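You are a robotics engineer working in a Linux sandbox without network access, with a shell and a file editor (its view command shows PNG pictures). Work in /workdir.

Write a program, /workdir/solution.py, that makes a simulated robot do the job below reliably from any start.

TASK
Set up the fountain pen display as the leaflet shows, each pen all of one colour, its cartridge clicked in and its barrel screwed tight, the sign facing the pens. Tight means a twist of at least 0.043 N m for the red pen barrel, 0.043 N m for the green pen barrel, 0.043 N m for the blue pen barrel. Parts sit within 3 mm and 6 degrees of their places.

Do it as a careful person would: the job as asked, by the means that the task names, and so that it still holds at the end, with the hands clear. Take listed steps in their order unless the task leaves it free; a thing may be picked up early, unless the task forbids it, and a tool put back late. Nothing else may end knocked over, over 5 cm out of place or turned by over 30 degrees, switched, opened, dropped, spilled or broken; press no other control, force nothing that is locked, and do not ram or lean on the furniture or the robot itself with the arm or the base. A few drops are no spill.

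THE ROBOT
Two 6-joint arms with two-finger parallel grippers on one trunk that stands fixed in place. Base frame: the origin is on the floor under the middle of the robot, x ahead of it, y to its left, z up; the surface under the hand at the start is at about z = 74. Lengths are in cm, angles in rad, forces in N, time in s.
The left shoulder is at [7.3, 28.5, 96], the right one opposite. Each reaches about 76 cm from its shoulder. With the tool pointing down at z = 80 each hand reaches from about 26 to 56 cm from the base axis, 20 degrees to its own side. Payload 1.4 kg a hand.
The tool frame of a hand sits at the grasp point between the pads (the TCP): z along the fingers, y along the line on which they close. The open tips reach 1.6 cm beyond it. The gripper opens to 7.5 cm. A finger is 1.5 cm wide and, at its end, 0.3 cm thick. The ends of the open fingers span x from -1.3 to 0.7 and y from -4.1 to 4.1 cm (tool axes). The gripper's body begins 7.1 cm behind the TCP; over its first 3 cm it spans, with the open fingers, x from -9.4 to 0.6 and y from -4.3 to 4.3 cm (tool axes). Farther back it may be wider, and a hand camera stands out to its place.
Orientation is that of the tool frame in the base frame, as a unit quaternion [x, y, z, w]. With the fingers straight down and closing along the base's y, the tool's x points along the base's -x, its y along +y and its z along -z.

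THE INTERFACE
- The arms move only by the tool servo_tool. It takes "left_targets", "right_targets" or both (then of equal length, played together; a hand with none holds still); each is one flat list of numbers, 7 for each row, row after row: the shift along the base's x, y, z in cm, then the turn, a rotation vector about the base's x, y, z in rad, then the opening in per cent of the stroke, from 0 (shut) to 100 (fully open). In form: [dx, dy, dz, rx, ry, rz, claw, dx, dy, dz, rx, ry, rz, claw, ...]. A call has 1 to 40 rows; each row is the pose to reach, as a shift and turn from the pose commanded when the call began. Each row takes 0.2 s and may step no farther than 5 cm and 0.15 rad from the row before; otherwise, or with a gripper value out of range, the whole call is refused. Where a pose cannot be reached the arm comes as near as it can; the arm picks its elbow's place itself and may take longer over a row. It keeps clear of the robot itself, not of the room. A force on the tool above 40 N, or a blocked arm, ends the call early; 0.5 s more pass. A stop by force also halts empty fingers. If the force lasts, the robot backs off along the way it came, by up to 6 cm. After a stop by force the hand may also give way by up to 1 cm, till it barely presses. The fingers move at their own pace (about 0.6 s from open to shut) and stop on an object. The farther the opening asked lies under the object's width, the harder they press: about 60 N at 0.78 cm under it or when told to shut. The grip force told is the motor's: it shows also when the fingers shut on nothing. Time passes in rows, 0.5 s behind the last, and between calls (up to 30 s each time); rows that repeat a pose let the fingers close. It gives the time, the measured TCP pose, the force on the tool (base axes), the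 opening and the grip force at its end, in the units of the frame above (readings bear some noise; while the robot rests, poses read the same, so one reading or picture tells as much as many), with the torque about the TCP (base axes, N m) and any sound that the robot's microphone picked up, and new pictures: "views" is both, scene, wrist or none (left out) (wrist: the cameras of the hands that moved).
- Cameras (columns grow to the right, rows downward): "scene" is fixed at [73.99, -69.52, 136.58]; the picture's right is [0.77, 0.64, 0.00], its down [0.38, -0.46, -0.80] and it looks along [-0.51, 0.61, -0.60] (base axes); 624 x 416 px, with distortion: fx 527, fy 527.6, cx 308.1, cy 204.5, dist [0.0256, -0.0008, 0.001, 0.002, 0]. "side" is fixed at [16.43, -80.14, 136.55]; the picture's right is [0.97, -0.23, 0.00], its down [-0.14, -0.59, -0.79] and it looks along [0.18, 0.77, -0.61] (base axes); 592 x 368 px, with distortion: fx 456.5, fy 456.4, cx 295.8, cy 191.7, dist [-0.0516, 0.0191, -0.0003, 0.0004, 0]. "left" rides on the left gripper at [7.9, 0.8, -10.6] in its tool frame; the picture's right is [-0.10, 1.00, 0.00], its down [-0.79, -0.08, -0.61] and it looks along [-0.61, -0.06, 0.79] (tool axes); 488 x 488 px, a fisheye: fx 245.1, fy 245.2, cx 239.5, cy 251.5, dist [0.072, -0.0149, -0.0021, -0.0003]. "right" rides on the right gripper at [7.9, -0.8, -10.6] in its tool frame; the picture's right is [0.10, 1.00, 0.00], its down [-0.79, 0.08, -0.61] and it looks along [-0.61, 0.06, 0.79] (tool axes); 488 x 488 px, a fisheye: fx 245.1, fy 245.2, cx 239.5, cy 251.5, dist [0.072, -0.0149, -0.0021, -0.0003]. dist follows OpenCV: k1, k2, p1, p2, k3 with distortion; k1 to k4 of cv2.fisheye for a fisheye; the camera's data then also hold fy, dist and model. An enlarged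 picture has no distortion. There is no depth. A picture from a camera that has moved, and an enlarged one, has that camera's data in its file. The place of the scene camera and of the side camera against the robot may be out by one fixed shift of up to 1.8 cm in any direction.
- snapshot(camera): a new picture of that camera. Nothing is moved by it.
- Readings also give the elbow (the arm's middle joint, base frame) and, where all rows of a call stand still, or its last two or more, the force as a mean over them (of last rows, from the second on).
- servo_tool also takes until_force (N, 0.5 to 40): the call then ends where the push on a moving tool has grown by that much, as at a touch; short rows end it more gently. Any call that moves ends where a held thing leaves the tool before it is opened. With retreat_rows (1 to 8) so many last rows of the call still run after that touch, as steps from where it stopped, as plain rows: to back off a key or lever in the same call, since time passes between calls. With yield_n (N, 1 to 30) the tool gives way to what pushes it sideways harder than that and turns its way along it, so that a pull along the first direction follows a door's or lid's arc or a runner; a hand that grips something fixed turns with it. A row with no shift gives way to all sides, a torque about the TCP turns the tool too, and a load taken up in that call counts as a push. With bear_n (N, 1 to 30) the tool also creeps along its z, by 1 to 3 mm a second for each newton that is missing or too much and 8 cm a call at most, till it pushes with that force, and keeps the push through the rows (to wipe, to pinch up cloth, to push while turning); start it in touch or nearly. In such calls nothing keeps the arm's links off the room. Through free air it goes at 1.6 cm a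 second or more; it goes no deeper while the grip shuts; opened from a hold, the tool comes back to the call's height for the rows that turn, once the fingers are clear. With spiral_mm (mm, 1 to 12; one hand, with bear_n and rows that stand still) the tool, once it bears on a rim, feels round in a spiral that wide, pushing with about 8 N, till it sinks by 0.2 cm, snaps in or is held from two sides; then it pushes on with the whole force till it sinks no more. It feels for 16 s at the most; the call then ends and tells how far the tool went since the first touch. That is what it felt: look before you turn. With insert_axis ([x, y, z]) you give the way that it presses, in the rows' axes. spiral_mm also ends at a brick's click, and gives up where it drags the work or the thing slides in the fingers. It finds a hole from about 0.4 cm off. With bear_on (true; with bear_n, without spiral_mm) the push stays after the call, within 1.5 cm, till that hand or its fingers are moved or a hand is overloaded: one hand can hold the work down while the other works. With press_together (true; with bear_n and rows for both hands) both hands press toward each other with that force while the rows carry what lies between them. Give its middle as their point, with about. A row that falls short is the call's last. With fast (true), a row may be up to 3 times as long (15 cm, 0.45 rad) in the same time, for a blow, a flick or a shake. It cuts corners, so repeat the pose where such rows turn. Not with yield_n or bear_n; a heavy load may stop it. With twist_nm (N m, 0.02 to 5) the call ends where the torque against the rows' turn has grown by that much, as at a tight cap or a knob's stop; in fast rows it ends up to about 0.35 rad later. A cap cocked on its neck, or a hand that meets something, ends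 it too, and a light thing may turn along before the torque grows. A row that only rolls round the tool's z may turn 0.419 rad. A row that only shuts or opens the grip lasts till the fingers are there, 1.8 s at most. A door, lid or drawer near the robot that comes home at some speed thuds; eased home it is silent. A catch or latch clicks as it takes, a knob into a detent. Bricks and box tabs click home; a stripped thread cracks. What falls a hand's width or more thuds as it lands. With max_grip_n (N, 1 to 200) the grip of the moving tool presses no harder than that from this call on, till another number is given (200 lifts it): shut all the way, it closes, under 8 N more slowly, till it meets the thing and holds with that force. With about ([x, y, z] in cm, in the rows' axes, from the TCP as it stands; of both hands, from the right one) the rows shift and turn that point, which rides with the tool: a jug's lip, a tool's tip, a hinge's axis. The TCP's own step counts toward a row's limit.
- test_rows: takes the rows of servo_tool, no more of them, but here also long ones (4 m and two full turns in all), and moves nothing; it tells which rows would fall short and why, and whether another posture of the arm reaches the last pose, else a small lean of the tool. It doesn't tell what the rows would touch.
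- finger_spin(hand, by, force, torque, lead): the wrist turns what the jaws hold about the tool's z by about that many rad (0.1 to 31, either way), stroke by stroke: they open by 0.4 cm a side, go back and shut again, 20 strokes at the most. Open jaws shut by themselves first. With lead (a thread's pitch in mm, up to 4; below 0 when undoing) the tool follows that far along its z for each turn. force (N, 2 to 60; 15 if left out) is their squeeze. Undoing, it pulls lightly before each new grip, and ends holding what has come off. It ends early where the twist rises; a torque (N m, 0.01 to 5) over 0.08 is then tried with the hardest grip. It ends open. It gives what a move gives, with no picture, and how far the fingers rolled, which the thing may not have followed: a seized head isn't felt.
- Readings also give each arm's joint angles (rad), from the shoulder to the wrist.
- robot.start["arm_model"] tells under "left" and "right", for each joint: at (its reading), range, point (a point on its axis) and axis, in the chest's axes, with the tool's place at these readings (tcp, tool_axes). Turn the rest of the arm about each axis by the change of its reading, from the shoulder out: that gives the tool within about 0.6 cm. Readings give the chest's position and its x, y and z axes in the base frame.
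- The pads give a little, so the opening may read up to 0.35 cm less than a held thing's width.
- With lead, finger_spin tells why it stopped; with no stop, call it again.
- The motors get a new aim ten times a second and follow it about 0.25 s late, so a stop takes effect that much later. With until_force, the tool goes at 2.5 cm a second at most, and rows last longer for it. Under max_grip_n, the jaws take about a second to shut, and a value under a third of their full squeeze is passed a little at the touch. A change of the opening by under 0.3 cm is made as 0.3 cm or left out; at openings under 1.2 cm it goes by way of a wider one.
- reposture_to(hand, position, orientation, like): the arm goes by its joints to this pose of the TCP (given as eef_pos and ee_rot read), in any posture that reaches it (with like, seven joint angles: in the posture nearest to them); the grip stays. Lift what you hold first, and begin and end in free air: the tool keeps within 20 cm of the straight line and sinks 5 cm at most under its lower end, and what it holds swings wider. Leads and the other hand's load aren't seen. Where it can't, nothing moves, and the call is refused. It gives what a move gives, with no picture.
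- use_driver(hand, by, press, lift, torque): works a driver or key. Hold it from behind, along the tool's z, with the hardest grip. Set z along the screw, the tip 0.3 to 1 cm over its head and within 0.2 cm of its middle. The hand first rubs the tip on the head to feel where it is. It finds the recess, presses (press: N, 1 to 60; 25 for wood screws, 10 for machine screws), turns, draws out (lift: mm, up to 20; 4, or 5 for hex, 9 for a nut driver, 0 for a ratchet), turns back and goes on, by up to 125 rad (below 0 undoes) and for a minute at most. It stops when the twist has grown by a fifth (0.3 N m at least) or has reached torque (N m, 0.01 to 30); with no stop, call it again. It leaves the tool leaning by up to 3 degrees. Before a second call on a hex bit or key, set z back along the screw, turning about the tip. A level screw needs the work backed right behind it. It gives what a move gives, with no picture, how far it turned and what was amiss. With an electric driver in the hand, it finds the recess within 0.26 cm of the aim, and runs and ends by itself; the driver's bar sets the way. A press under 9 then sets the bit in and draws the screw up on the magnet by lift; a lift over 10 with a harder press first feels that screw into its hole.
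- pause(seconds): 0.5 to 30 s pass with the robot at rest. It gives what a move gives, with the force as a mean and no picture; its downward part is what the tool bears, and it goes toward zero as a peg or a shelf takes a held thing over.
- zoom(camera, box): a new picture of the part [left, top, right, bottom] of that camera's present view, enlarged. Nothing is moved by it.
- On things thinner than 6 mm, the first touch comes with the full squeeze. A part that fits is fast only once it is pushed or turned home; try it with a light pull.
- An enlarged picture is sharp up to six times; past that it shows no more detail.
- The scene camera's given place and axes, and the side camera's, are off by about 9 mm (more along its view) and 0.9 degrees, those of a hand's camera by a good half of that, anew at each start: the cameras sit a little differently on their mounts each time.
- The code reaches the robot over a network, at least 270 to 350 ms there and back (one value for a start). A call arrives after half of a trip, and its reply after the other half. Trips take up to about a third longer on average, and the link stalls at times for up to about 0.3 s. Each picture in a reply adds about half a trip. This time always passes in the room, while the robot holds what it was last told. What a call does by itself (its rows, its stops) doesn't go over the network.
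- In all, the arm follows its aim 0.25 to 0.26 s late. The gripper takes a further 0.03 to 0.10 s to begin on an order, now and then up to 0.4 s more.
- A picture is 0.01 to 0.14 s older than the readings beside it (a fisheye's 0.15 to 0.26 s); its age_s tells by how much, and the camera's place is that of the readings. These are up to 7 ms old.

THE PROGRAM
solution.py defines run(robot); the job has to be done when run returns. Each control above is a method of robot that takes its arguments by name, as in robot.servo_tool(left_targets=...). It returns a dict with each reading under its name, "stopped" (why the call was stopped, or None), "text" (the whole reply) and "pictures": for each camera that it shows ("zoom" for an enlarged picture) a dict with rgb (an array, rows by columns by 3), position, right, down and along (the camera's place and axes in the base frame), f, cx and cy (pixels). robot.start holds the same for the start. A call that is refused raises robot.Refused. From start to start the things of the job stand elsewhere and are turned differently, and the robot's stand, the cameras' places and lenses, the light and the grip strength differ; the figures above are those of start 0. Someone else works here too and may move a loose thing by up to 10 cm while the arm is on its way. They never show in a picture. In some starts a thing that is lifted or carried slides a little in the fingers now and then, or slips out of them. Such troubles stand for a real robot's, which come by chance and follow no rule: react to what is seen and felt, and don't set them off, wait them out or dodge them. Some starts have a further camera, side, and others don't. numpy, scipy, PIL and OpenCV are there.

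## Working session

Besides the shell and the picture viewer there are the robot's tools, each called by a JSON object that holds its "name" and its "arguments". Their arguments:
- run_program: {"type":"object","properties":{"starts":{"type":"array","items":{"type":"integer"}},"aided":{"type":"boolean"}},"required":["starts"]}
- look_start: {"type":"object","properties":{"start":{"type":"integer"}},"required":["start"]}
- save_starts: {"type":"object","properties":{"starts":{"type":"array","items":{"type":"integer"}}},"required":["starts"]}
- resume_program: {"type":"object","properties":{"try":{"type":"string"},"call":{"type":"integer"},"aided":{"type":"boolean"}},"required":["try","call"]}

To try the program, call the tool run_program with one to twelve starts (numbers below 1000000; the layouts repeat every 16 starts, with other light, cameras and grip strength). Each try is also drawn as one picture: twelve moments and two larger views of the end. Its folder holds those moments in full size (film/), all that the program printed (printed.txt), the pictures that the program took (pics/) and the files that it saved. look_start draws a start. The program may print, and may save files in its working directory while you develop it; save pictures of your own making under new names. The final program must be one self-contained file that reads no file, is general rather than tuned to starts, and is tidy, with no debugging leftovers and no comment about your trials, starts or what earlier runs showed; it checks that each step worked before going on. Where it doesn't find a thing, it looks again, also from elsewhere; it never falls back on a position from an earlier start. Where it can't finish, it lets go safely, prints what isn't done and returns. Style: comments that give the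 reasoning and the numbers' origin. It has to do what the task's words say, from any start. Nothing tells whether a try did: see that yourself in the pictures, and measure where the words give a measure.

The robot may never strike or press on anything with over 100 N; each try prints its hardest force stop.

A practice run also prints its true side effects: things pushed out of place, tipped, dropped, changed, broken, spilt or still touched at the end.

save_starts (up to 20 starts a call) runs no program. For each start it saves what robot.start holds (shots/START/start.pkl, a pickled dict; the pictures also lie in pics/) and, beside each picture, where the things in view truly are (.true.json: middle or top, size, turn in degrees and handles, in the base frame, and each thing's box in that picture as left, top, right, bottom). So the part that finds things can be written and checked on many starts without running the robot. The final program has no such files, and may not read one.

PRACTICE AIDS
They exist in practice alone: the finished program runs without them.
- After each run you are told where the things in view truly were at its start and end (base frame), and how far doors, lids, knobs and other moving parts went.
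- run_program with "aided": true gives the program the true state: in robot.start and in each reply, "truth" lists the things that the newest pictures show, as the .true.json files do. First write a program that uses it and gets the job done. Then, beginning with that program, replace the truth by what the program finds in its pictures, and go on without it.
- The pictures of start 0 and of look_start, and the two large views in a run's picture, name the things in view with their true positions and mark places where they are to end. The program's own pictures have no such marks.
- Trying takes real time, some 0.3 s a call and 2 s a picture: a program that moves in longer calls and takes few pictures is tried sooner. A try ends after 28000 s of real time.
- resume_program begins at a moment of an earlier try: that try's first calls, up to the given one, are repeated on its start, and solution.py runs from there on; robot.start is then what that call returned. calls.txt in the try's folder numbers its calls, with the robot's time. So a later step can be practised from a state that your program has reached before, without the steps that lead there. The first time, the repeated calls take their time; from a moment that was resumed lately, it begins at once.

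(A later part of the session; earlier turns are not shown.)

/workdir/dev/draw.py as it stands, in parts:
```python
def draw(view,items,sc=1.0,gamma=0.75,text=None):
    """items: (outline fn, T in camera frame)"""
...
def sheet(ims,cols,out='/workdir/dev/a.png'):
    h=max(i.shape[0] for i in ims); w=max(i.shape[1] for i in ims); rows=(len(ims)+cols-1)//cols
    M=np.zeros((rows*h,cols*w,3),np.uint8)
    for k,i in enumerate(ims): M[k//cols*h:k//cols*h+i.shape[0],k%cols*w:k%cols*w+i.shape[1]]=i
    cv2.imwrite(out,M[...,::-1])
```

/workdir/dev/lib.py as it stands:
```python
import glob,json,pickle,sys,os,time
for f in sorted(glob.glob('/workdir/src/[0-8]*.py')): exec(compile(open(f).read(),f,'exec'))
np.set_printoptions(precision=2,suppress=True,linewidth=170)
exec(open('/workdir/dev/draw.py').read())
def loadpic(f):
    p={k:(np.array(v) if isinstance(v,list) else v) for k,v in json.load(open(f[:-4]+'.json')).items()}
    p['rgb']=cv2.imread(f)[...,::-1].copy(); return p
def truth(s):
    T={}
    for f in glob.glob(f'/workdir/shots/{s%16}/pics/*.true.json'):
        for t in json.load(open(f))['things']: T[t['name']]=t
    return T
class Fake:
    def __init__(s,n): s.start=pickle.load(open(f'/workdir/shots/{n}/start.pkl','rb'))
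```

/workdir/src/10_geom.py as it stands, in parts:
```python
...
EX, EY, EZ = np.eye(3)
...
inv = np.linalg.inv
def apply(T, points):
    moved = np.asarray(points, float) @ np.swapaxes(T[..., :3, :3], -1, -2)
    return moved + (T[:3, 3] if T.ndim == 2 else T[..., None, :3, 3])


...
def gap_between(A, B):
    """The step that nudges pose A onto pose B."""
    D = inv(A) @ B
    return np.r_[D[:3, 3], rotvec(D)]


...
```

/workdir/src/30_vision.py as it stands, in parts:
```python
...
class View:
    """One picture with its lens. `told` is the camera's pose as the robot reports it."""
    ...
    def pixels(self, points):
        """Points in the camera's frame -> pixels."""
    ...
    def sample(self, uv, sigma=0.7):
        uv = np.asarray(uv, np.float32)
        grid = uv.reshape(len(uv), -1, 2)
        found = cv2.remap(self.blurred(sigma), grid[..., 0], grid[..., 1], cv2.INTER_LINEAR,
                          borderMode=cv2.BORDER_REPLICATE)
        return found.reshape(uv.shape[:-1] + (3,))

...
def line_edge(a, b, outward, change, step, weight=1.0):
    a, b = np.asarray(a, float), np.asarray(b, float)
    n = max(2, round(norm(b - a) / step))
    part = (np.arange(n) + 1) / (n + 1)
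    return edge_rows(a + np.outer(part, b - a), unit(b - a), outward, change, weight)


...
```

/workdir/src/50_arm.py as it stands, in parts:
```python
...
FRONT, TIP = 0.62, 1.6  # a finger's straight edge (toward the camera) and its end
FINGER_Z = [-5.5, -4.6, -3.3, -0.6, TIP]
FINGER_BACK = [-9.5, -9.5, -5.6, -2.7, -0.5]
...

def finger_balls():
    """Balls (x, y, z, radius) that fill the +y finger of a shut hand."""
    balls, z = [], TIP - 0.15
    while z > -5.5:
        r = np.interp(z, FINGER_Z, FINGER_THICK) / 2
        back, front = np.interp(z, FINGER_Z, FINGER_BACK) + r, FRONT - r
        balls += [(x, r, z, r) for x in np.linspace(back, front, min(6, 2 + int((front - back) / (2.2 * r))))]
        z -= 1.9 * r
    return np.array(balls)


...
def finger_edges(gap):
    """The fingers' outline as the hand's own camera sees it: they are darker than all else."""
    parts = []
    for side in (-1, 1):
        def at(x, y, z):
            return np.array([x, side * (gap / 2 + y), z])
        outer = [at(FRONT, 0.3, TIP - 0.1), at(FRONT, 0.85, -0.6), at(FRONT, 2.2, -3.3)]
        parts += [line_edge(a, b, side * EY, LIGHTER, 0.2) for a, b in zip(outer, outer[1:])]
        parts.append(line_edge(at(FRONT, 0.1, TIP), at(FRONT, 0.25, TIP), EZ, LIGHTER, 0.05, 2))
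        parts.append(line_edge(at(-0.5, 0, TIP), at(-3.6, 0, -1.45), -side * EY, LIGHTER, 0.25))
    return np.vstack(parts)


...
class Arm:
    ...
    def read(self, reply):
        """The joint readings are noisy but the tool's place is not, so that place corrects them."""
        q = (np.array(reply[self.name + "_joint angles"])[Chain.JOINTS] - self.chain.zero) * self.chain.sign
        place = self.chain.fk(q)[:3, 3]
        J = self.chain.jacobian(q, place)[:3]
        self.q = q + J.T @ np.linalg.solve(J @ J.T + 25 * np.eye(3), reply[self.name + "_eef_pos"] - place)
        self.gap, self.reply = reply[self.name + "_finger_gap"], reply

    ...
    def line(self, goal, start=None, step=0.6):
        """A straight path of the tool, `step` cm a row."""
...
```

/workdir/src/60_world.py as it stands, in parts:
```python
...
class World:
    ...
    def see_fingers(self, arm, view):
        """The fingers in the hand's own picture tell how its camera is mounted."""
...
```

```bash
    """items: (outline fn, T in camera frame)"""
    im=(255*(view.rgb/255)**gamma).astype(np.uint8)
    im[view.hidden>0]=im[view.hidden>0]*0.85+np.array([22,0,22])
    im=cv2.resize(im,None,fx=sc,fy=sc,interpolation=cv2.INTER_CUBIC if sc>=1 else cv2.INTER_AREA)
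    for it in items:
        outline,T=it[:2]; col=it[2] if len(it)>2 else (0,255,255)
        P=apply(T,outline(inv(T)[:3,3])[:,:3]); P=P[P[:,2]>1]
        for u in view.pixels(P):
            x,y=(int(round(x)) for x in np.clip((u+.5)*sc-.5,-99,9999))
            if sc*view.f[0]/np.linalg.norm(T[:3,3])>12: cv2.circle(im,(x,y),1,col,-1)
            elif 0<=x<im.shape[1] and 0<=y<im.shape[0]: im[y,x]=col
    if text:
        for k,l in enumerate(text.split('\n')):
            cv2.putText(im,l,(3,12+13*k),0,0.42,(0,0,0),3); cv2.putText(im,l,(3,12+13*k),0,0.42,(255,255,0),1)
    return im
def sheet(ims,cols,out='/workdir/dev/a.png'):
    h=max(i.shape[0] for i in ims); w=max(i.shape[1] for i in ims); rows=(len(ims)+cols-1)//cols
    M=np.zeros((rows*h,cols*w,3),np.uint8)
    for k,i in enumerate(ims): M[k//cols*h:k//cols*h+i.shape[0],k%cols*w:k%cols*w+i.shape[1]]=i
    cv2.imwrite(out,M[...,::-1])
E
cat > /tmp/t.py <<'E'
exec(open('/workdir/dev/lib.py').read())
NAME={'stand':'wooden pen stand','nib holder':'nib holder','barrel holder':'barrel holder','bottle':'square ink bottle','leaflet':'fountain pen leaflet'}
ims=[]
for s in range(16):
    t0=time.time(); w=World(Fake(s)); tr=truth(s); out=[]
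    eye=w.fixed[0]; v=eye.lens
    for th in [w.stand,w.nib_holder,w.barrel_holder,w.bottle]:
        f=w.search(eye,v,th,0.4)
        if f is None: out.append(th.name+' none'); continue
        T=th.settled(eye.camera()@f.T); w.put(th,None,T,th.doubt(T,10,.5)); w.learn(eye,th,f)
        t=tr[NAME[th.name]]; T=th.pose()
        out.append('%s %.2f/%d (%.1f %.1f %.0f)'%(th.name[:4],f.agree,f.count,T[0,3]-t['centre'][0],T[1,3]-t['centre'][1],wrap(yaw_of(T)/DEG-t['yaw'],90 if th is w.bottle else 360)))
    for a in w.arms:
        f=w.see_fingers(a,a.lens); out.append('f%.2f'%f.agree)
        f=w.search(a,a.lens,w.stand,0.4); out.append('-' if f is None else '%.2f/%d'%(f.agree,f.count))
    print(s,*out,'%.1fs'%(time.time()-t0))
    if s in(0,3,8,12,13,14): ims.append(draw(v,[(th.outline,inv(eye.camera())@th.pose()) for th in w.known()]))
sheet(ims,3)
E
python3 /tmp/t.py
```

```text
0 stand none nib  0.80/143 (0.7 -0.9 1) barr 0.97/187 (1.3 -1.3 -0) bott 0.72/96 (0.6 -0.5 -1) f0.60 0.78/163 f0.51 0.99/177 0.6s
1 stan 1.00/318 (-0.3 1.2 0) nib  0.80/148 (-0.5 0.9 -0) barr 0.91/177 (-0.3 1.7 0) bott 0.87/120 (-0.4 1.1 5) f0.64 0.94/290 f0.45 0.43/121 0.5s
2 stan 1.00/318 (-0.7 -0.3 -0) nib  0.75/141 (-2.6 -54.7 164) barr 0.88/142 (1.4 53.8 -164) bott 0.80/111 (-0.8 -0.9 5) f0.46 0.41/62 f0.63 0.60/170 0.6s
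3 stan 1.00/318 (-1.4 0.9 0) nib  0.68/132 (15.8 -59.4 132) barr 0.42/73 (-19.4 96.4 20) bott 0.44/61 (-9.5 -2.2 37) f0.51 0.49/152 f0.53 0.99/310 0.5s
4 stan 1.00/318 (1.5 0.9 -1) nib  0.75/140 (2.1 0.9 -1) barr 0.99/187 (1.6 0.7 -1) bott 0.47/64 (-29.2 -2.3 39) f0.52 0.46/55 f0.54 0.50/173 0.6s
5 stan 1.00/317 (0.7 0.4 -1) nib  0.88/159 (1.0 0.3 0) barr 0.97/177 (0.5 0.2 -1) bott 0.48/65 (-7.9 -7.7 40) f0.60 - f0.54 0.80/239 0.6s
6 stan 0.64/197 (-1.0 5.2 0) nib  0.85/155 (-0.3 -0.9 -1) barr 0.97/188 (0.0 -0.8 0) bott 0.65/88 (-0.2 -0.1 4) f0.51 0.99/291 f0.49 - 0.5s
7 stan 1.00/318 (0.3 -0.7 -0) nib  0.80/147 (-8.0 -57.4 174) barr 0.91/145 (9.4 54.5 -173) bott 0.82/114 (0.5 -2.1 -1) f0.32 - f0.53 0.75/214 0.5s
8 stan 1.00/318 (-1.6 -0.5 0) nib  0.75/139 (-9.6 -53.1 134) barr 0.92/158 (6.1 53.5 45) bott 0.79/110 (-1.7 -0.4 -3) f0.49 0.98/289 f0.48 0.44/142 0.5s
9 stan 1.00/316 (-0.6 -1.2 0) nib  0.91/164 (-0.8 -1.4 0) barr 0.99/190 (-0.4 -1.2 0) bott 0.86/118 (-0.3 -1.2 -4) f0.52 0.66/100 f0.49 0.83/231 0.5s
10 stan 1.00/318 (1.8 0.7 -1) nib  0.84/148 (2.0 0.5 -0) barr 0.99/190 (1.1 0.3 -1) bott 0.53/60 (-40.1 -3.7 -9) f0.54 0.40/130 f0.55 0.49/155 0.6s
11 stan 1.00/313 (-0.5 -0.3 -0) nib  0.83/142 (-0.2 -0.9 1) barr 0.97/180 (-0.4 -0.8 0) bott 0.42/58 (30.4 -1.3 2) f0.49 0.58/139 f0.29 0.70/219 0.5s
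12 stan 0.99/312 (-0.5 -1.1 1) nib  0.89/161 (-0.8 -0.9 0) barr 0.99/190 (-1.1 -1.1 0) bott 0.83/110 (-2.7 -1.5 28) f0.60 0.98/308 f0.45 0.96/262 0.5s
13 stan 0.60/189 (1.4 -5.2 0) nib  0.89/159 (8.8 -48.2 -165) barr 0.93/162 (-7.0 49.3 -13) bott 0.56/57 (-14.2 50.5 14) f0.44 - f0.57 0.49/128 0.5s
14 stan 0.49/167 (1.2 -0.7 6) nib  0.84/154 (-1.4 -62.2 -168) barr 0.92/150 (2.3 61.2 167) bott 0.51/69 (-34.8 35.2 -35) f0.42 1.00/268 f0.38 1.00/276 0.5s
15 stan 1.00/318 (-0.3 0.8 -0) nib  0.75/141 (2.1 -49.0 163) barr 0.91/146 (-2.8 49.6 -164) bott 0.48/63 (-8.2 46.0 37) f0.48 - f0.51 0.66/179 0.5s
```

View /workdir/dev/a.png

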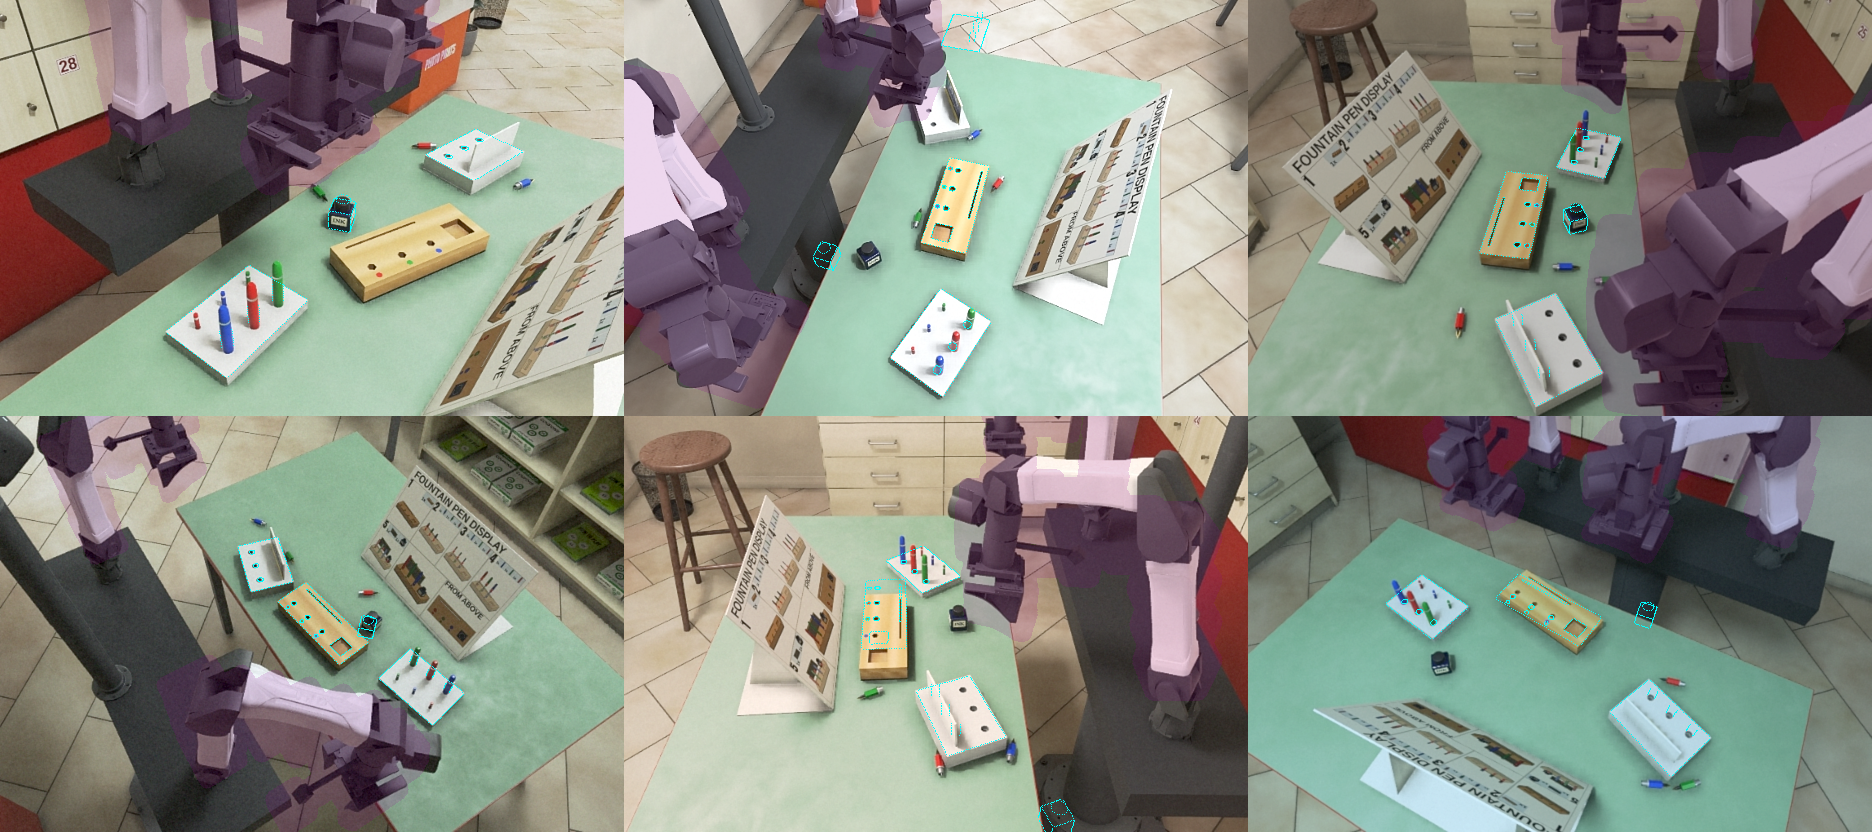

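```bash
cd /workdir && cat > /tmp/t.py <<'E'
exec(open('/workdir/dev/lib.py').read())
# mean finger silhouette on the plane x=FRONT, told mounts
acc=[]
y,z=np.meshgrid(np.arange(-7.5,7.5,.02),np.arange(2.6,-6,-.02))
P=np.stack([np.full(y.shape,FRONT),y,z],-1)
for s in range(16):
    w=World(Fake(s))
    for a in w.arms:
        v=a.lens; g=v.sample(v.pixels(apply(inv(a.told_mount),P.reshape(-1,3)).reshape(P.shape)),0.3).max(-1)
        acc.append(np.clip((g-45)/40,0,1))
im=(np.mean(acc,0)*255).astype(np.uint8); im=cv2.cvtColor(im,cv2.COLOR_GRAY2BGR)
out=[im]
st=Fake(0); w=World(st); a=w.arms[1]
for f in ('006','071','075'):
    v=View(loadpic(f'runs/003_start0/pics/{f}_zoom.png'))
    out.append((255*(v.sample(v.pixels(apply(inv(a.told_mount),P.reshape(-1,3)).reshape(P.shape)),0.3)/255)**.6).astype(np.uint8))
for im in out:
    for k in range(-7,8): cv2.line(im,(int((k+7.5)/.02),0),(int((k+7.5)/.02),999),(255,0,0),1); cv2.putText(im,str(k),(int((k+7.5)/.02)+2,10),0,.4,(255,0,0))
    for k in range(-5,3): cv2.line(im,(0,int((2.6-k)/.02)),(999,int((2.6-k)/.02)),(255,0,0),1); cv2.putText(im,str(k),(2,int((2.6-k)/.02)-2),0,.4,(255,0,0))
sheet(out,2)
E
python3 /tmp/t.py; grep -n "" runs/003_start0/printed.txt | tail -8; sed -n '70,76p' runs/003_start0/calls.txt
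```

```text
79:ax2 -1 right p [42.87 -7.96 84.86] err [-0.13  0.04 -0.34] rot [-0.12  0.56 -0.04] F [3.2 2.6 0.2] gap 7.49 
80:ax2 -1 right p [42.85 -7.97 84.84] err [-0.15  0.03 -0.26] rot [-0.12  0.56 -0.04] F [1.2 1.3 0.7] gap 7.49 
81:ax2 -1 right p [42.9  -7.93 84.78] err [-0.1   0.07 -0.22] rot [-0.1   0.45 -0.04] F [0.7 0.2 0.1] gap 7.49 
82: right p [42.82 -8.01 84.63] err [-0.18 -0.01 -0.37] rot [-0.26  0.65 -0.04] F [ 0.1  0.5 -0.2] gap 0.0 
83:zoom right [120, 130, 360, 370] (488, 488, 3) 432.5 242.6 247.3 [ 0.52  0.31 -0.8 ] 1.76 times; it has an f, cx and cy of its own
84:zoom right [200, 210, 280, 290] (488, 488, 3) 1473.0 240.4 253.1 [ 0.52  0.31 -0.8 ] 6.01 times; it has an f, cx and cy of its own
85: right p [42.83 -8.01 84.64] err [-0.17 -0.01 -0.36] rot [-0.26  0.65 -0.04] F [0.8 1.1 0. ] gap 1.49 
86:zoom right [200, 210, 280, 290] (488, 488, 3) 1473.0 240.4 253.1 [ 0.52  0.31 -0.8 ] 6.01 times; it has an f, cx and cy of its own
```

View /workdir/dev/a.png

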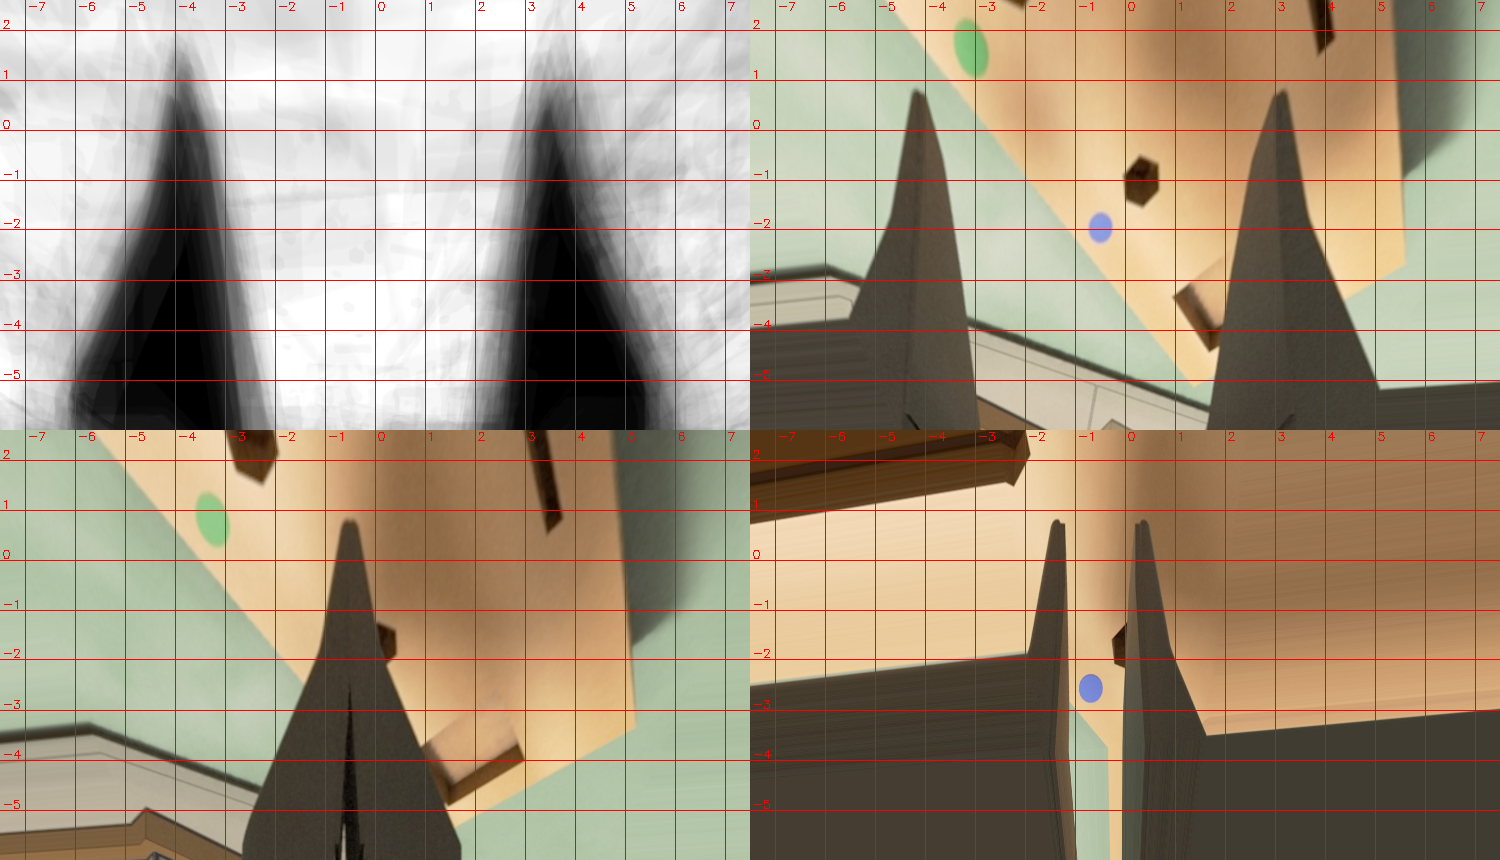

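```bash
cd /workdir && cat > /tmp/t.py <<'E'
exec(open('/workdir/dev/lib.py').read())
w=World(Fake(0)); a=w.arms[1]; cam=a.told_mount[:3,3]; print(cam)
ys=np.arange(-7.5,7.5,.01)
V={f:View(loadpic(f'runs/003_start0/pics/{f}_zoom.png')) for f in('006','071','075','072')}
def tr(f,z):
    P=np.c_[np.full(len(ys),FRONT),ys,np.full(len(ys),z)]; v=V[f]; g=v.sample(v.pixels(apply(inv(a.told_mount),P)),0.4).max(-1)
    d=g<(75 if f!='006' else 65); k=np.nonzero(d[1:]!=d[:-1])[0]; return ys[k]
for z in (0.85,0.8,0.75,0.7,0.6,0.3,0,-.5,-1,-1.5,-1.8,-2.2,-2.6,-3,-3.5,-4,-4.5):
    print(z,*[tr(f,z) for f in V])
E
python3 /tmp/t.py
```

```text
[  7.96  -0.83 -10.68]
0.85 [5.45 6.36] [3.34 3.75 4.87 6.14] [-6.82] [-6.75]
0.8 [5.46 6.35] [3.35 3.72 4.88 6.14] [-7.13 -1.41 -1.34  0.31  0.41] [-7.05 -0.6  -0.52 -0.49 -0.42]
0.75 [-4.24 -4.12  3.09  3.2   5.46  6.35] [-0.63 -0.4   3.37  3.68  4.89  6.14] [-7.43 -1.46 -1.31  0.28  0.45] [-7.36 -0.65 -0.37]
0.7 [-4.26 -4.03  3.02  3.23  5.46  6.36] [-0.66 -0.37  3.37  3.63  4.89  6.14] [-1.48 -1.22  0.19  0.47] [-0.67 -0.35]
0.6 [-4.28 -3.99  2.94  3.25  5.47  6.35] [-0.69 -0.34  3.4   3.52  4.89  6.12] [-1.5  -1.22  0.18  0.49] [-0.7  -0.32]
0.3 [-4.33 -3.91  2.84  3.3   5.49  6.3 ] [-0.74 -0.28  4.92  6.13] [-1.55 -1.2   0.18  0.54] [-0.75 -0.27]
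0 [-4.39 -3.82  2.74  3.35  5.51  6.21] [-0.79 -0.23  4.94  6.07] [-1.61 -1.2   0.17  0.59] [-0.81 -0.22]
-0.5 [-4.47 -3.69  2.58  3.43  5.54  5.93] [-0.88 -0.14  5.    6.06] [-1.7  -1.18  0.1   0.68] [-0.89 -0.13]
-1 [-4.56 -3.59 -0.01  0.64  2.47  3.51] [-0.97 -0.05  5.05  5.9 ] [-1.79 -1.17  0.05  0.77] [-0.98 -0.04]
-1.5 [-4.65 -3.52  2.38  3.6 ] [-1.06  0.4   5.09  5.39] [-1.88 -1.16 -0.21  0.85] [-1.07  0.42]
-1.8 [-4.72 -3.48  2.33  3.67] [-1.12  0.41] [-1.94 -1.16 -0.25  0.92] [-1.14  0.43]
-2.2 [-4.88 -3.42  2.25  3.82] [-1.28  0.24] [-4.83 -1.15 -0.01  1.07] [-1.29  0.27]
-2.6 [-5.05 -3.35  2.18  3.99] [-1.46  0.41] [-1.15 -0.03  1.24] [-1.47  0.43]
-3 [-6.71 -5.66 -3.29  2.11  4.16] [-1.63  0.57] [-1.14 -0.05  1.41  7.17] [-1.63  0.6 ]
-3.5 [-5.44 -3.23  1.23  1.47  2.03  4.38] [-5.71 -5.64 -5.05 -1.84  0.78] [-1.14 -0.06  1.61  1.68] [-3.31  0.81]
-4 [-3.16 -2.88 -2.44  1.48  4.59] [-4.23 -3.71 -2.05  1.27  2.33  2.94] [-1.13 -0.06] [0.84]
-4.5 [-3.1  -1.51 -1.09  1.87  4.79] [-2.84 -2.34 -2.27  2.09] [-1.09 -0.06] [0.8]
```

```bash
cd /workdir && python3 - <<'E'
s=open('src/50_arm.py').read()
i=s.index('FINGER_Z ='); j=s.index('def finger_balls')
s=s[:i]+'''FINGER_Z = [-5.5, -4.6, -3.3, -1.0, TIP]
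FINGER_BACK = [-9.5, -9.5, -5.6, -2.9, -0.5]
FINGER_THICK = [2.45, 2.25, 1.72, 0.77, 0.29]


'''+s[j:]
i=s.index("        outer = [at(FRONT"); j=s.index("    return np.vstack(parts)",i)
s=s[:i]+'''        outer = [at(FRONT, 0.28, 1.44), at(FRONT, 0.72, -1.0), at(FRONT, 1.9, -3.98)]
        inner = [at(0.5, 0, 1.62), at(-0.45, 0, 1.62), at(-2.64, 0, -1.24)]
        parts += [line_edge(a, b, side * EY, LIGHTER, 0.2) for a, b in zip(outer, outer[1:])]
        parts += [line_edge(a, b, -side * EY, LIGHTER, 0.25) for a, b in zip(inner, inner[1:])]
        parts.append(line_edge(at(FRONT, 0.08, TIP), at(FRONT, 0.25, TIP), EZ, LIGHTER, 0.05))
'''+s[j:]
open('src/50_arm.py','w').write(s)
E
cat > /tmp/t.py <<'E'
exec(open('/workdir/dev/lib.py').read())
D=[];ims=[]
for s in range(16):
    w=World(Fake(s)); o=[]
    for a in w.arms:
        f=w.see_fingers(a,a.lens); d=gap_between(HERE,a.mount.value@inv(a.told_mount)); 
        d[:3]=apply(a.mount.value@inv(a.told_mount),[0,0,1.])-[0,0,1]
        o+=['%.2f'%f.agree,d[:3]]
        if f.agree>.8: D.append(d)
    print(s,*o)
D=np.array(D); print(len(D),D.mean(0)*[1,1,1,57,57,57],D.std(0)*[1,1,1,57,57,57])
w=World(Fake(0)); a=w.arms[1]
for n,g in(('006',7.49),('075',1.49)):
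    v=View(loadpic(f'runs/003_start0/pics/{n}_zoom.png')); a.gap=g; f=w.see_fingers(a,v); print(f.agree,inv(f.T)[:3,3]); ims.append(draw(v,[(lambda e:finger_edges(g),f.T)]))
sheet(ims,2)
E
python3 /tmp/t.py
```

```text
0 1.00 [ 0.25  0.21 -0.52] 0.99 [0.52 0.51 0.02]
1 1.00 [-0.12  0.1  -0.94] 1.00 [-0.67  0.7   0.32]
2 0.97 [ 0.29  0.17 -0.11] 0.70 [ 0.18  0.12 -0.39]
3 0.96 [ 0.29  0.47 -0.22] 1.00 [-0.25 -0.04  0.17]
4 0.96 [-0.16  0.11 -0.07] 0.96 [-0.2  -0.34  0.36]
5 0.96 [ 0.44  0.35 -0.68] 0.97 [ 0.05 -0.02  0.24]
6 1.00 [-0.04 -0.2  -0.03] 0.93 [ 0.39 -0.23  0.26]
7 0.92 [-0.45 -0.16  0.89] 0.98 [0.1  0.59 0.04]
8 0.98 [-0.03  0.14  0.15] 0.97 [0.19 0.25 0.54]
9 1.00 [-0.   -0.    0.41] 0.99 [0.26 0.29 0.49]
10 0.93 [ 0.47  0.32 -0.7 ] 0.99 [0.71 0.09 0.16]
11 0.96 [ 1.12 -0.08 -0.24] 0.96 [ 0.4  -0.43  0.95]
12 0.98 [ 0.28  0.12 -0.75] 1.00 [ 0.78  0.16 -0.22]
13 0.91 [-0.05 -0.08  0.58] 0.99 [0.2  0.13 0.18]
14 0.66 [-0.23 -0.43 -0.25] 0.64 [-0.14  0.23  0.49]
15 0.97 [-0.08  0.73  0.13] 0.98 [ 0.58  0.14 -0.26]
29 [ 0.18  0.14  0.04 -0.06  0.16 -0.05] [0.37 0.28 0.46 0.22 0.13 0.19]
0.9787234042553191 [  8.47  -0.4  -10.67]
0.8356164383561644 [  8.47  -0.43 -10.67]
```

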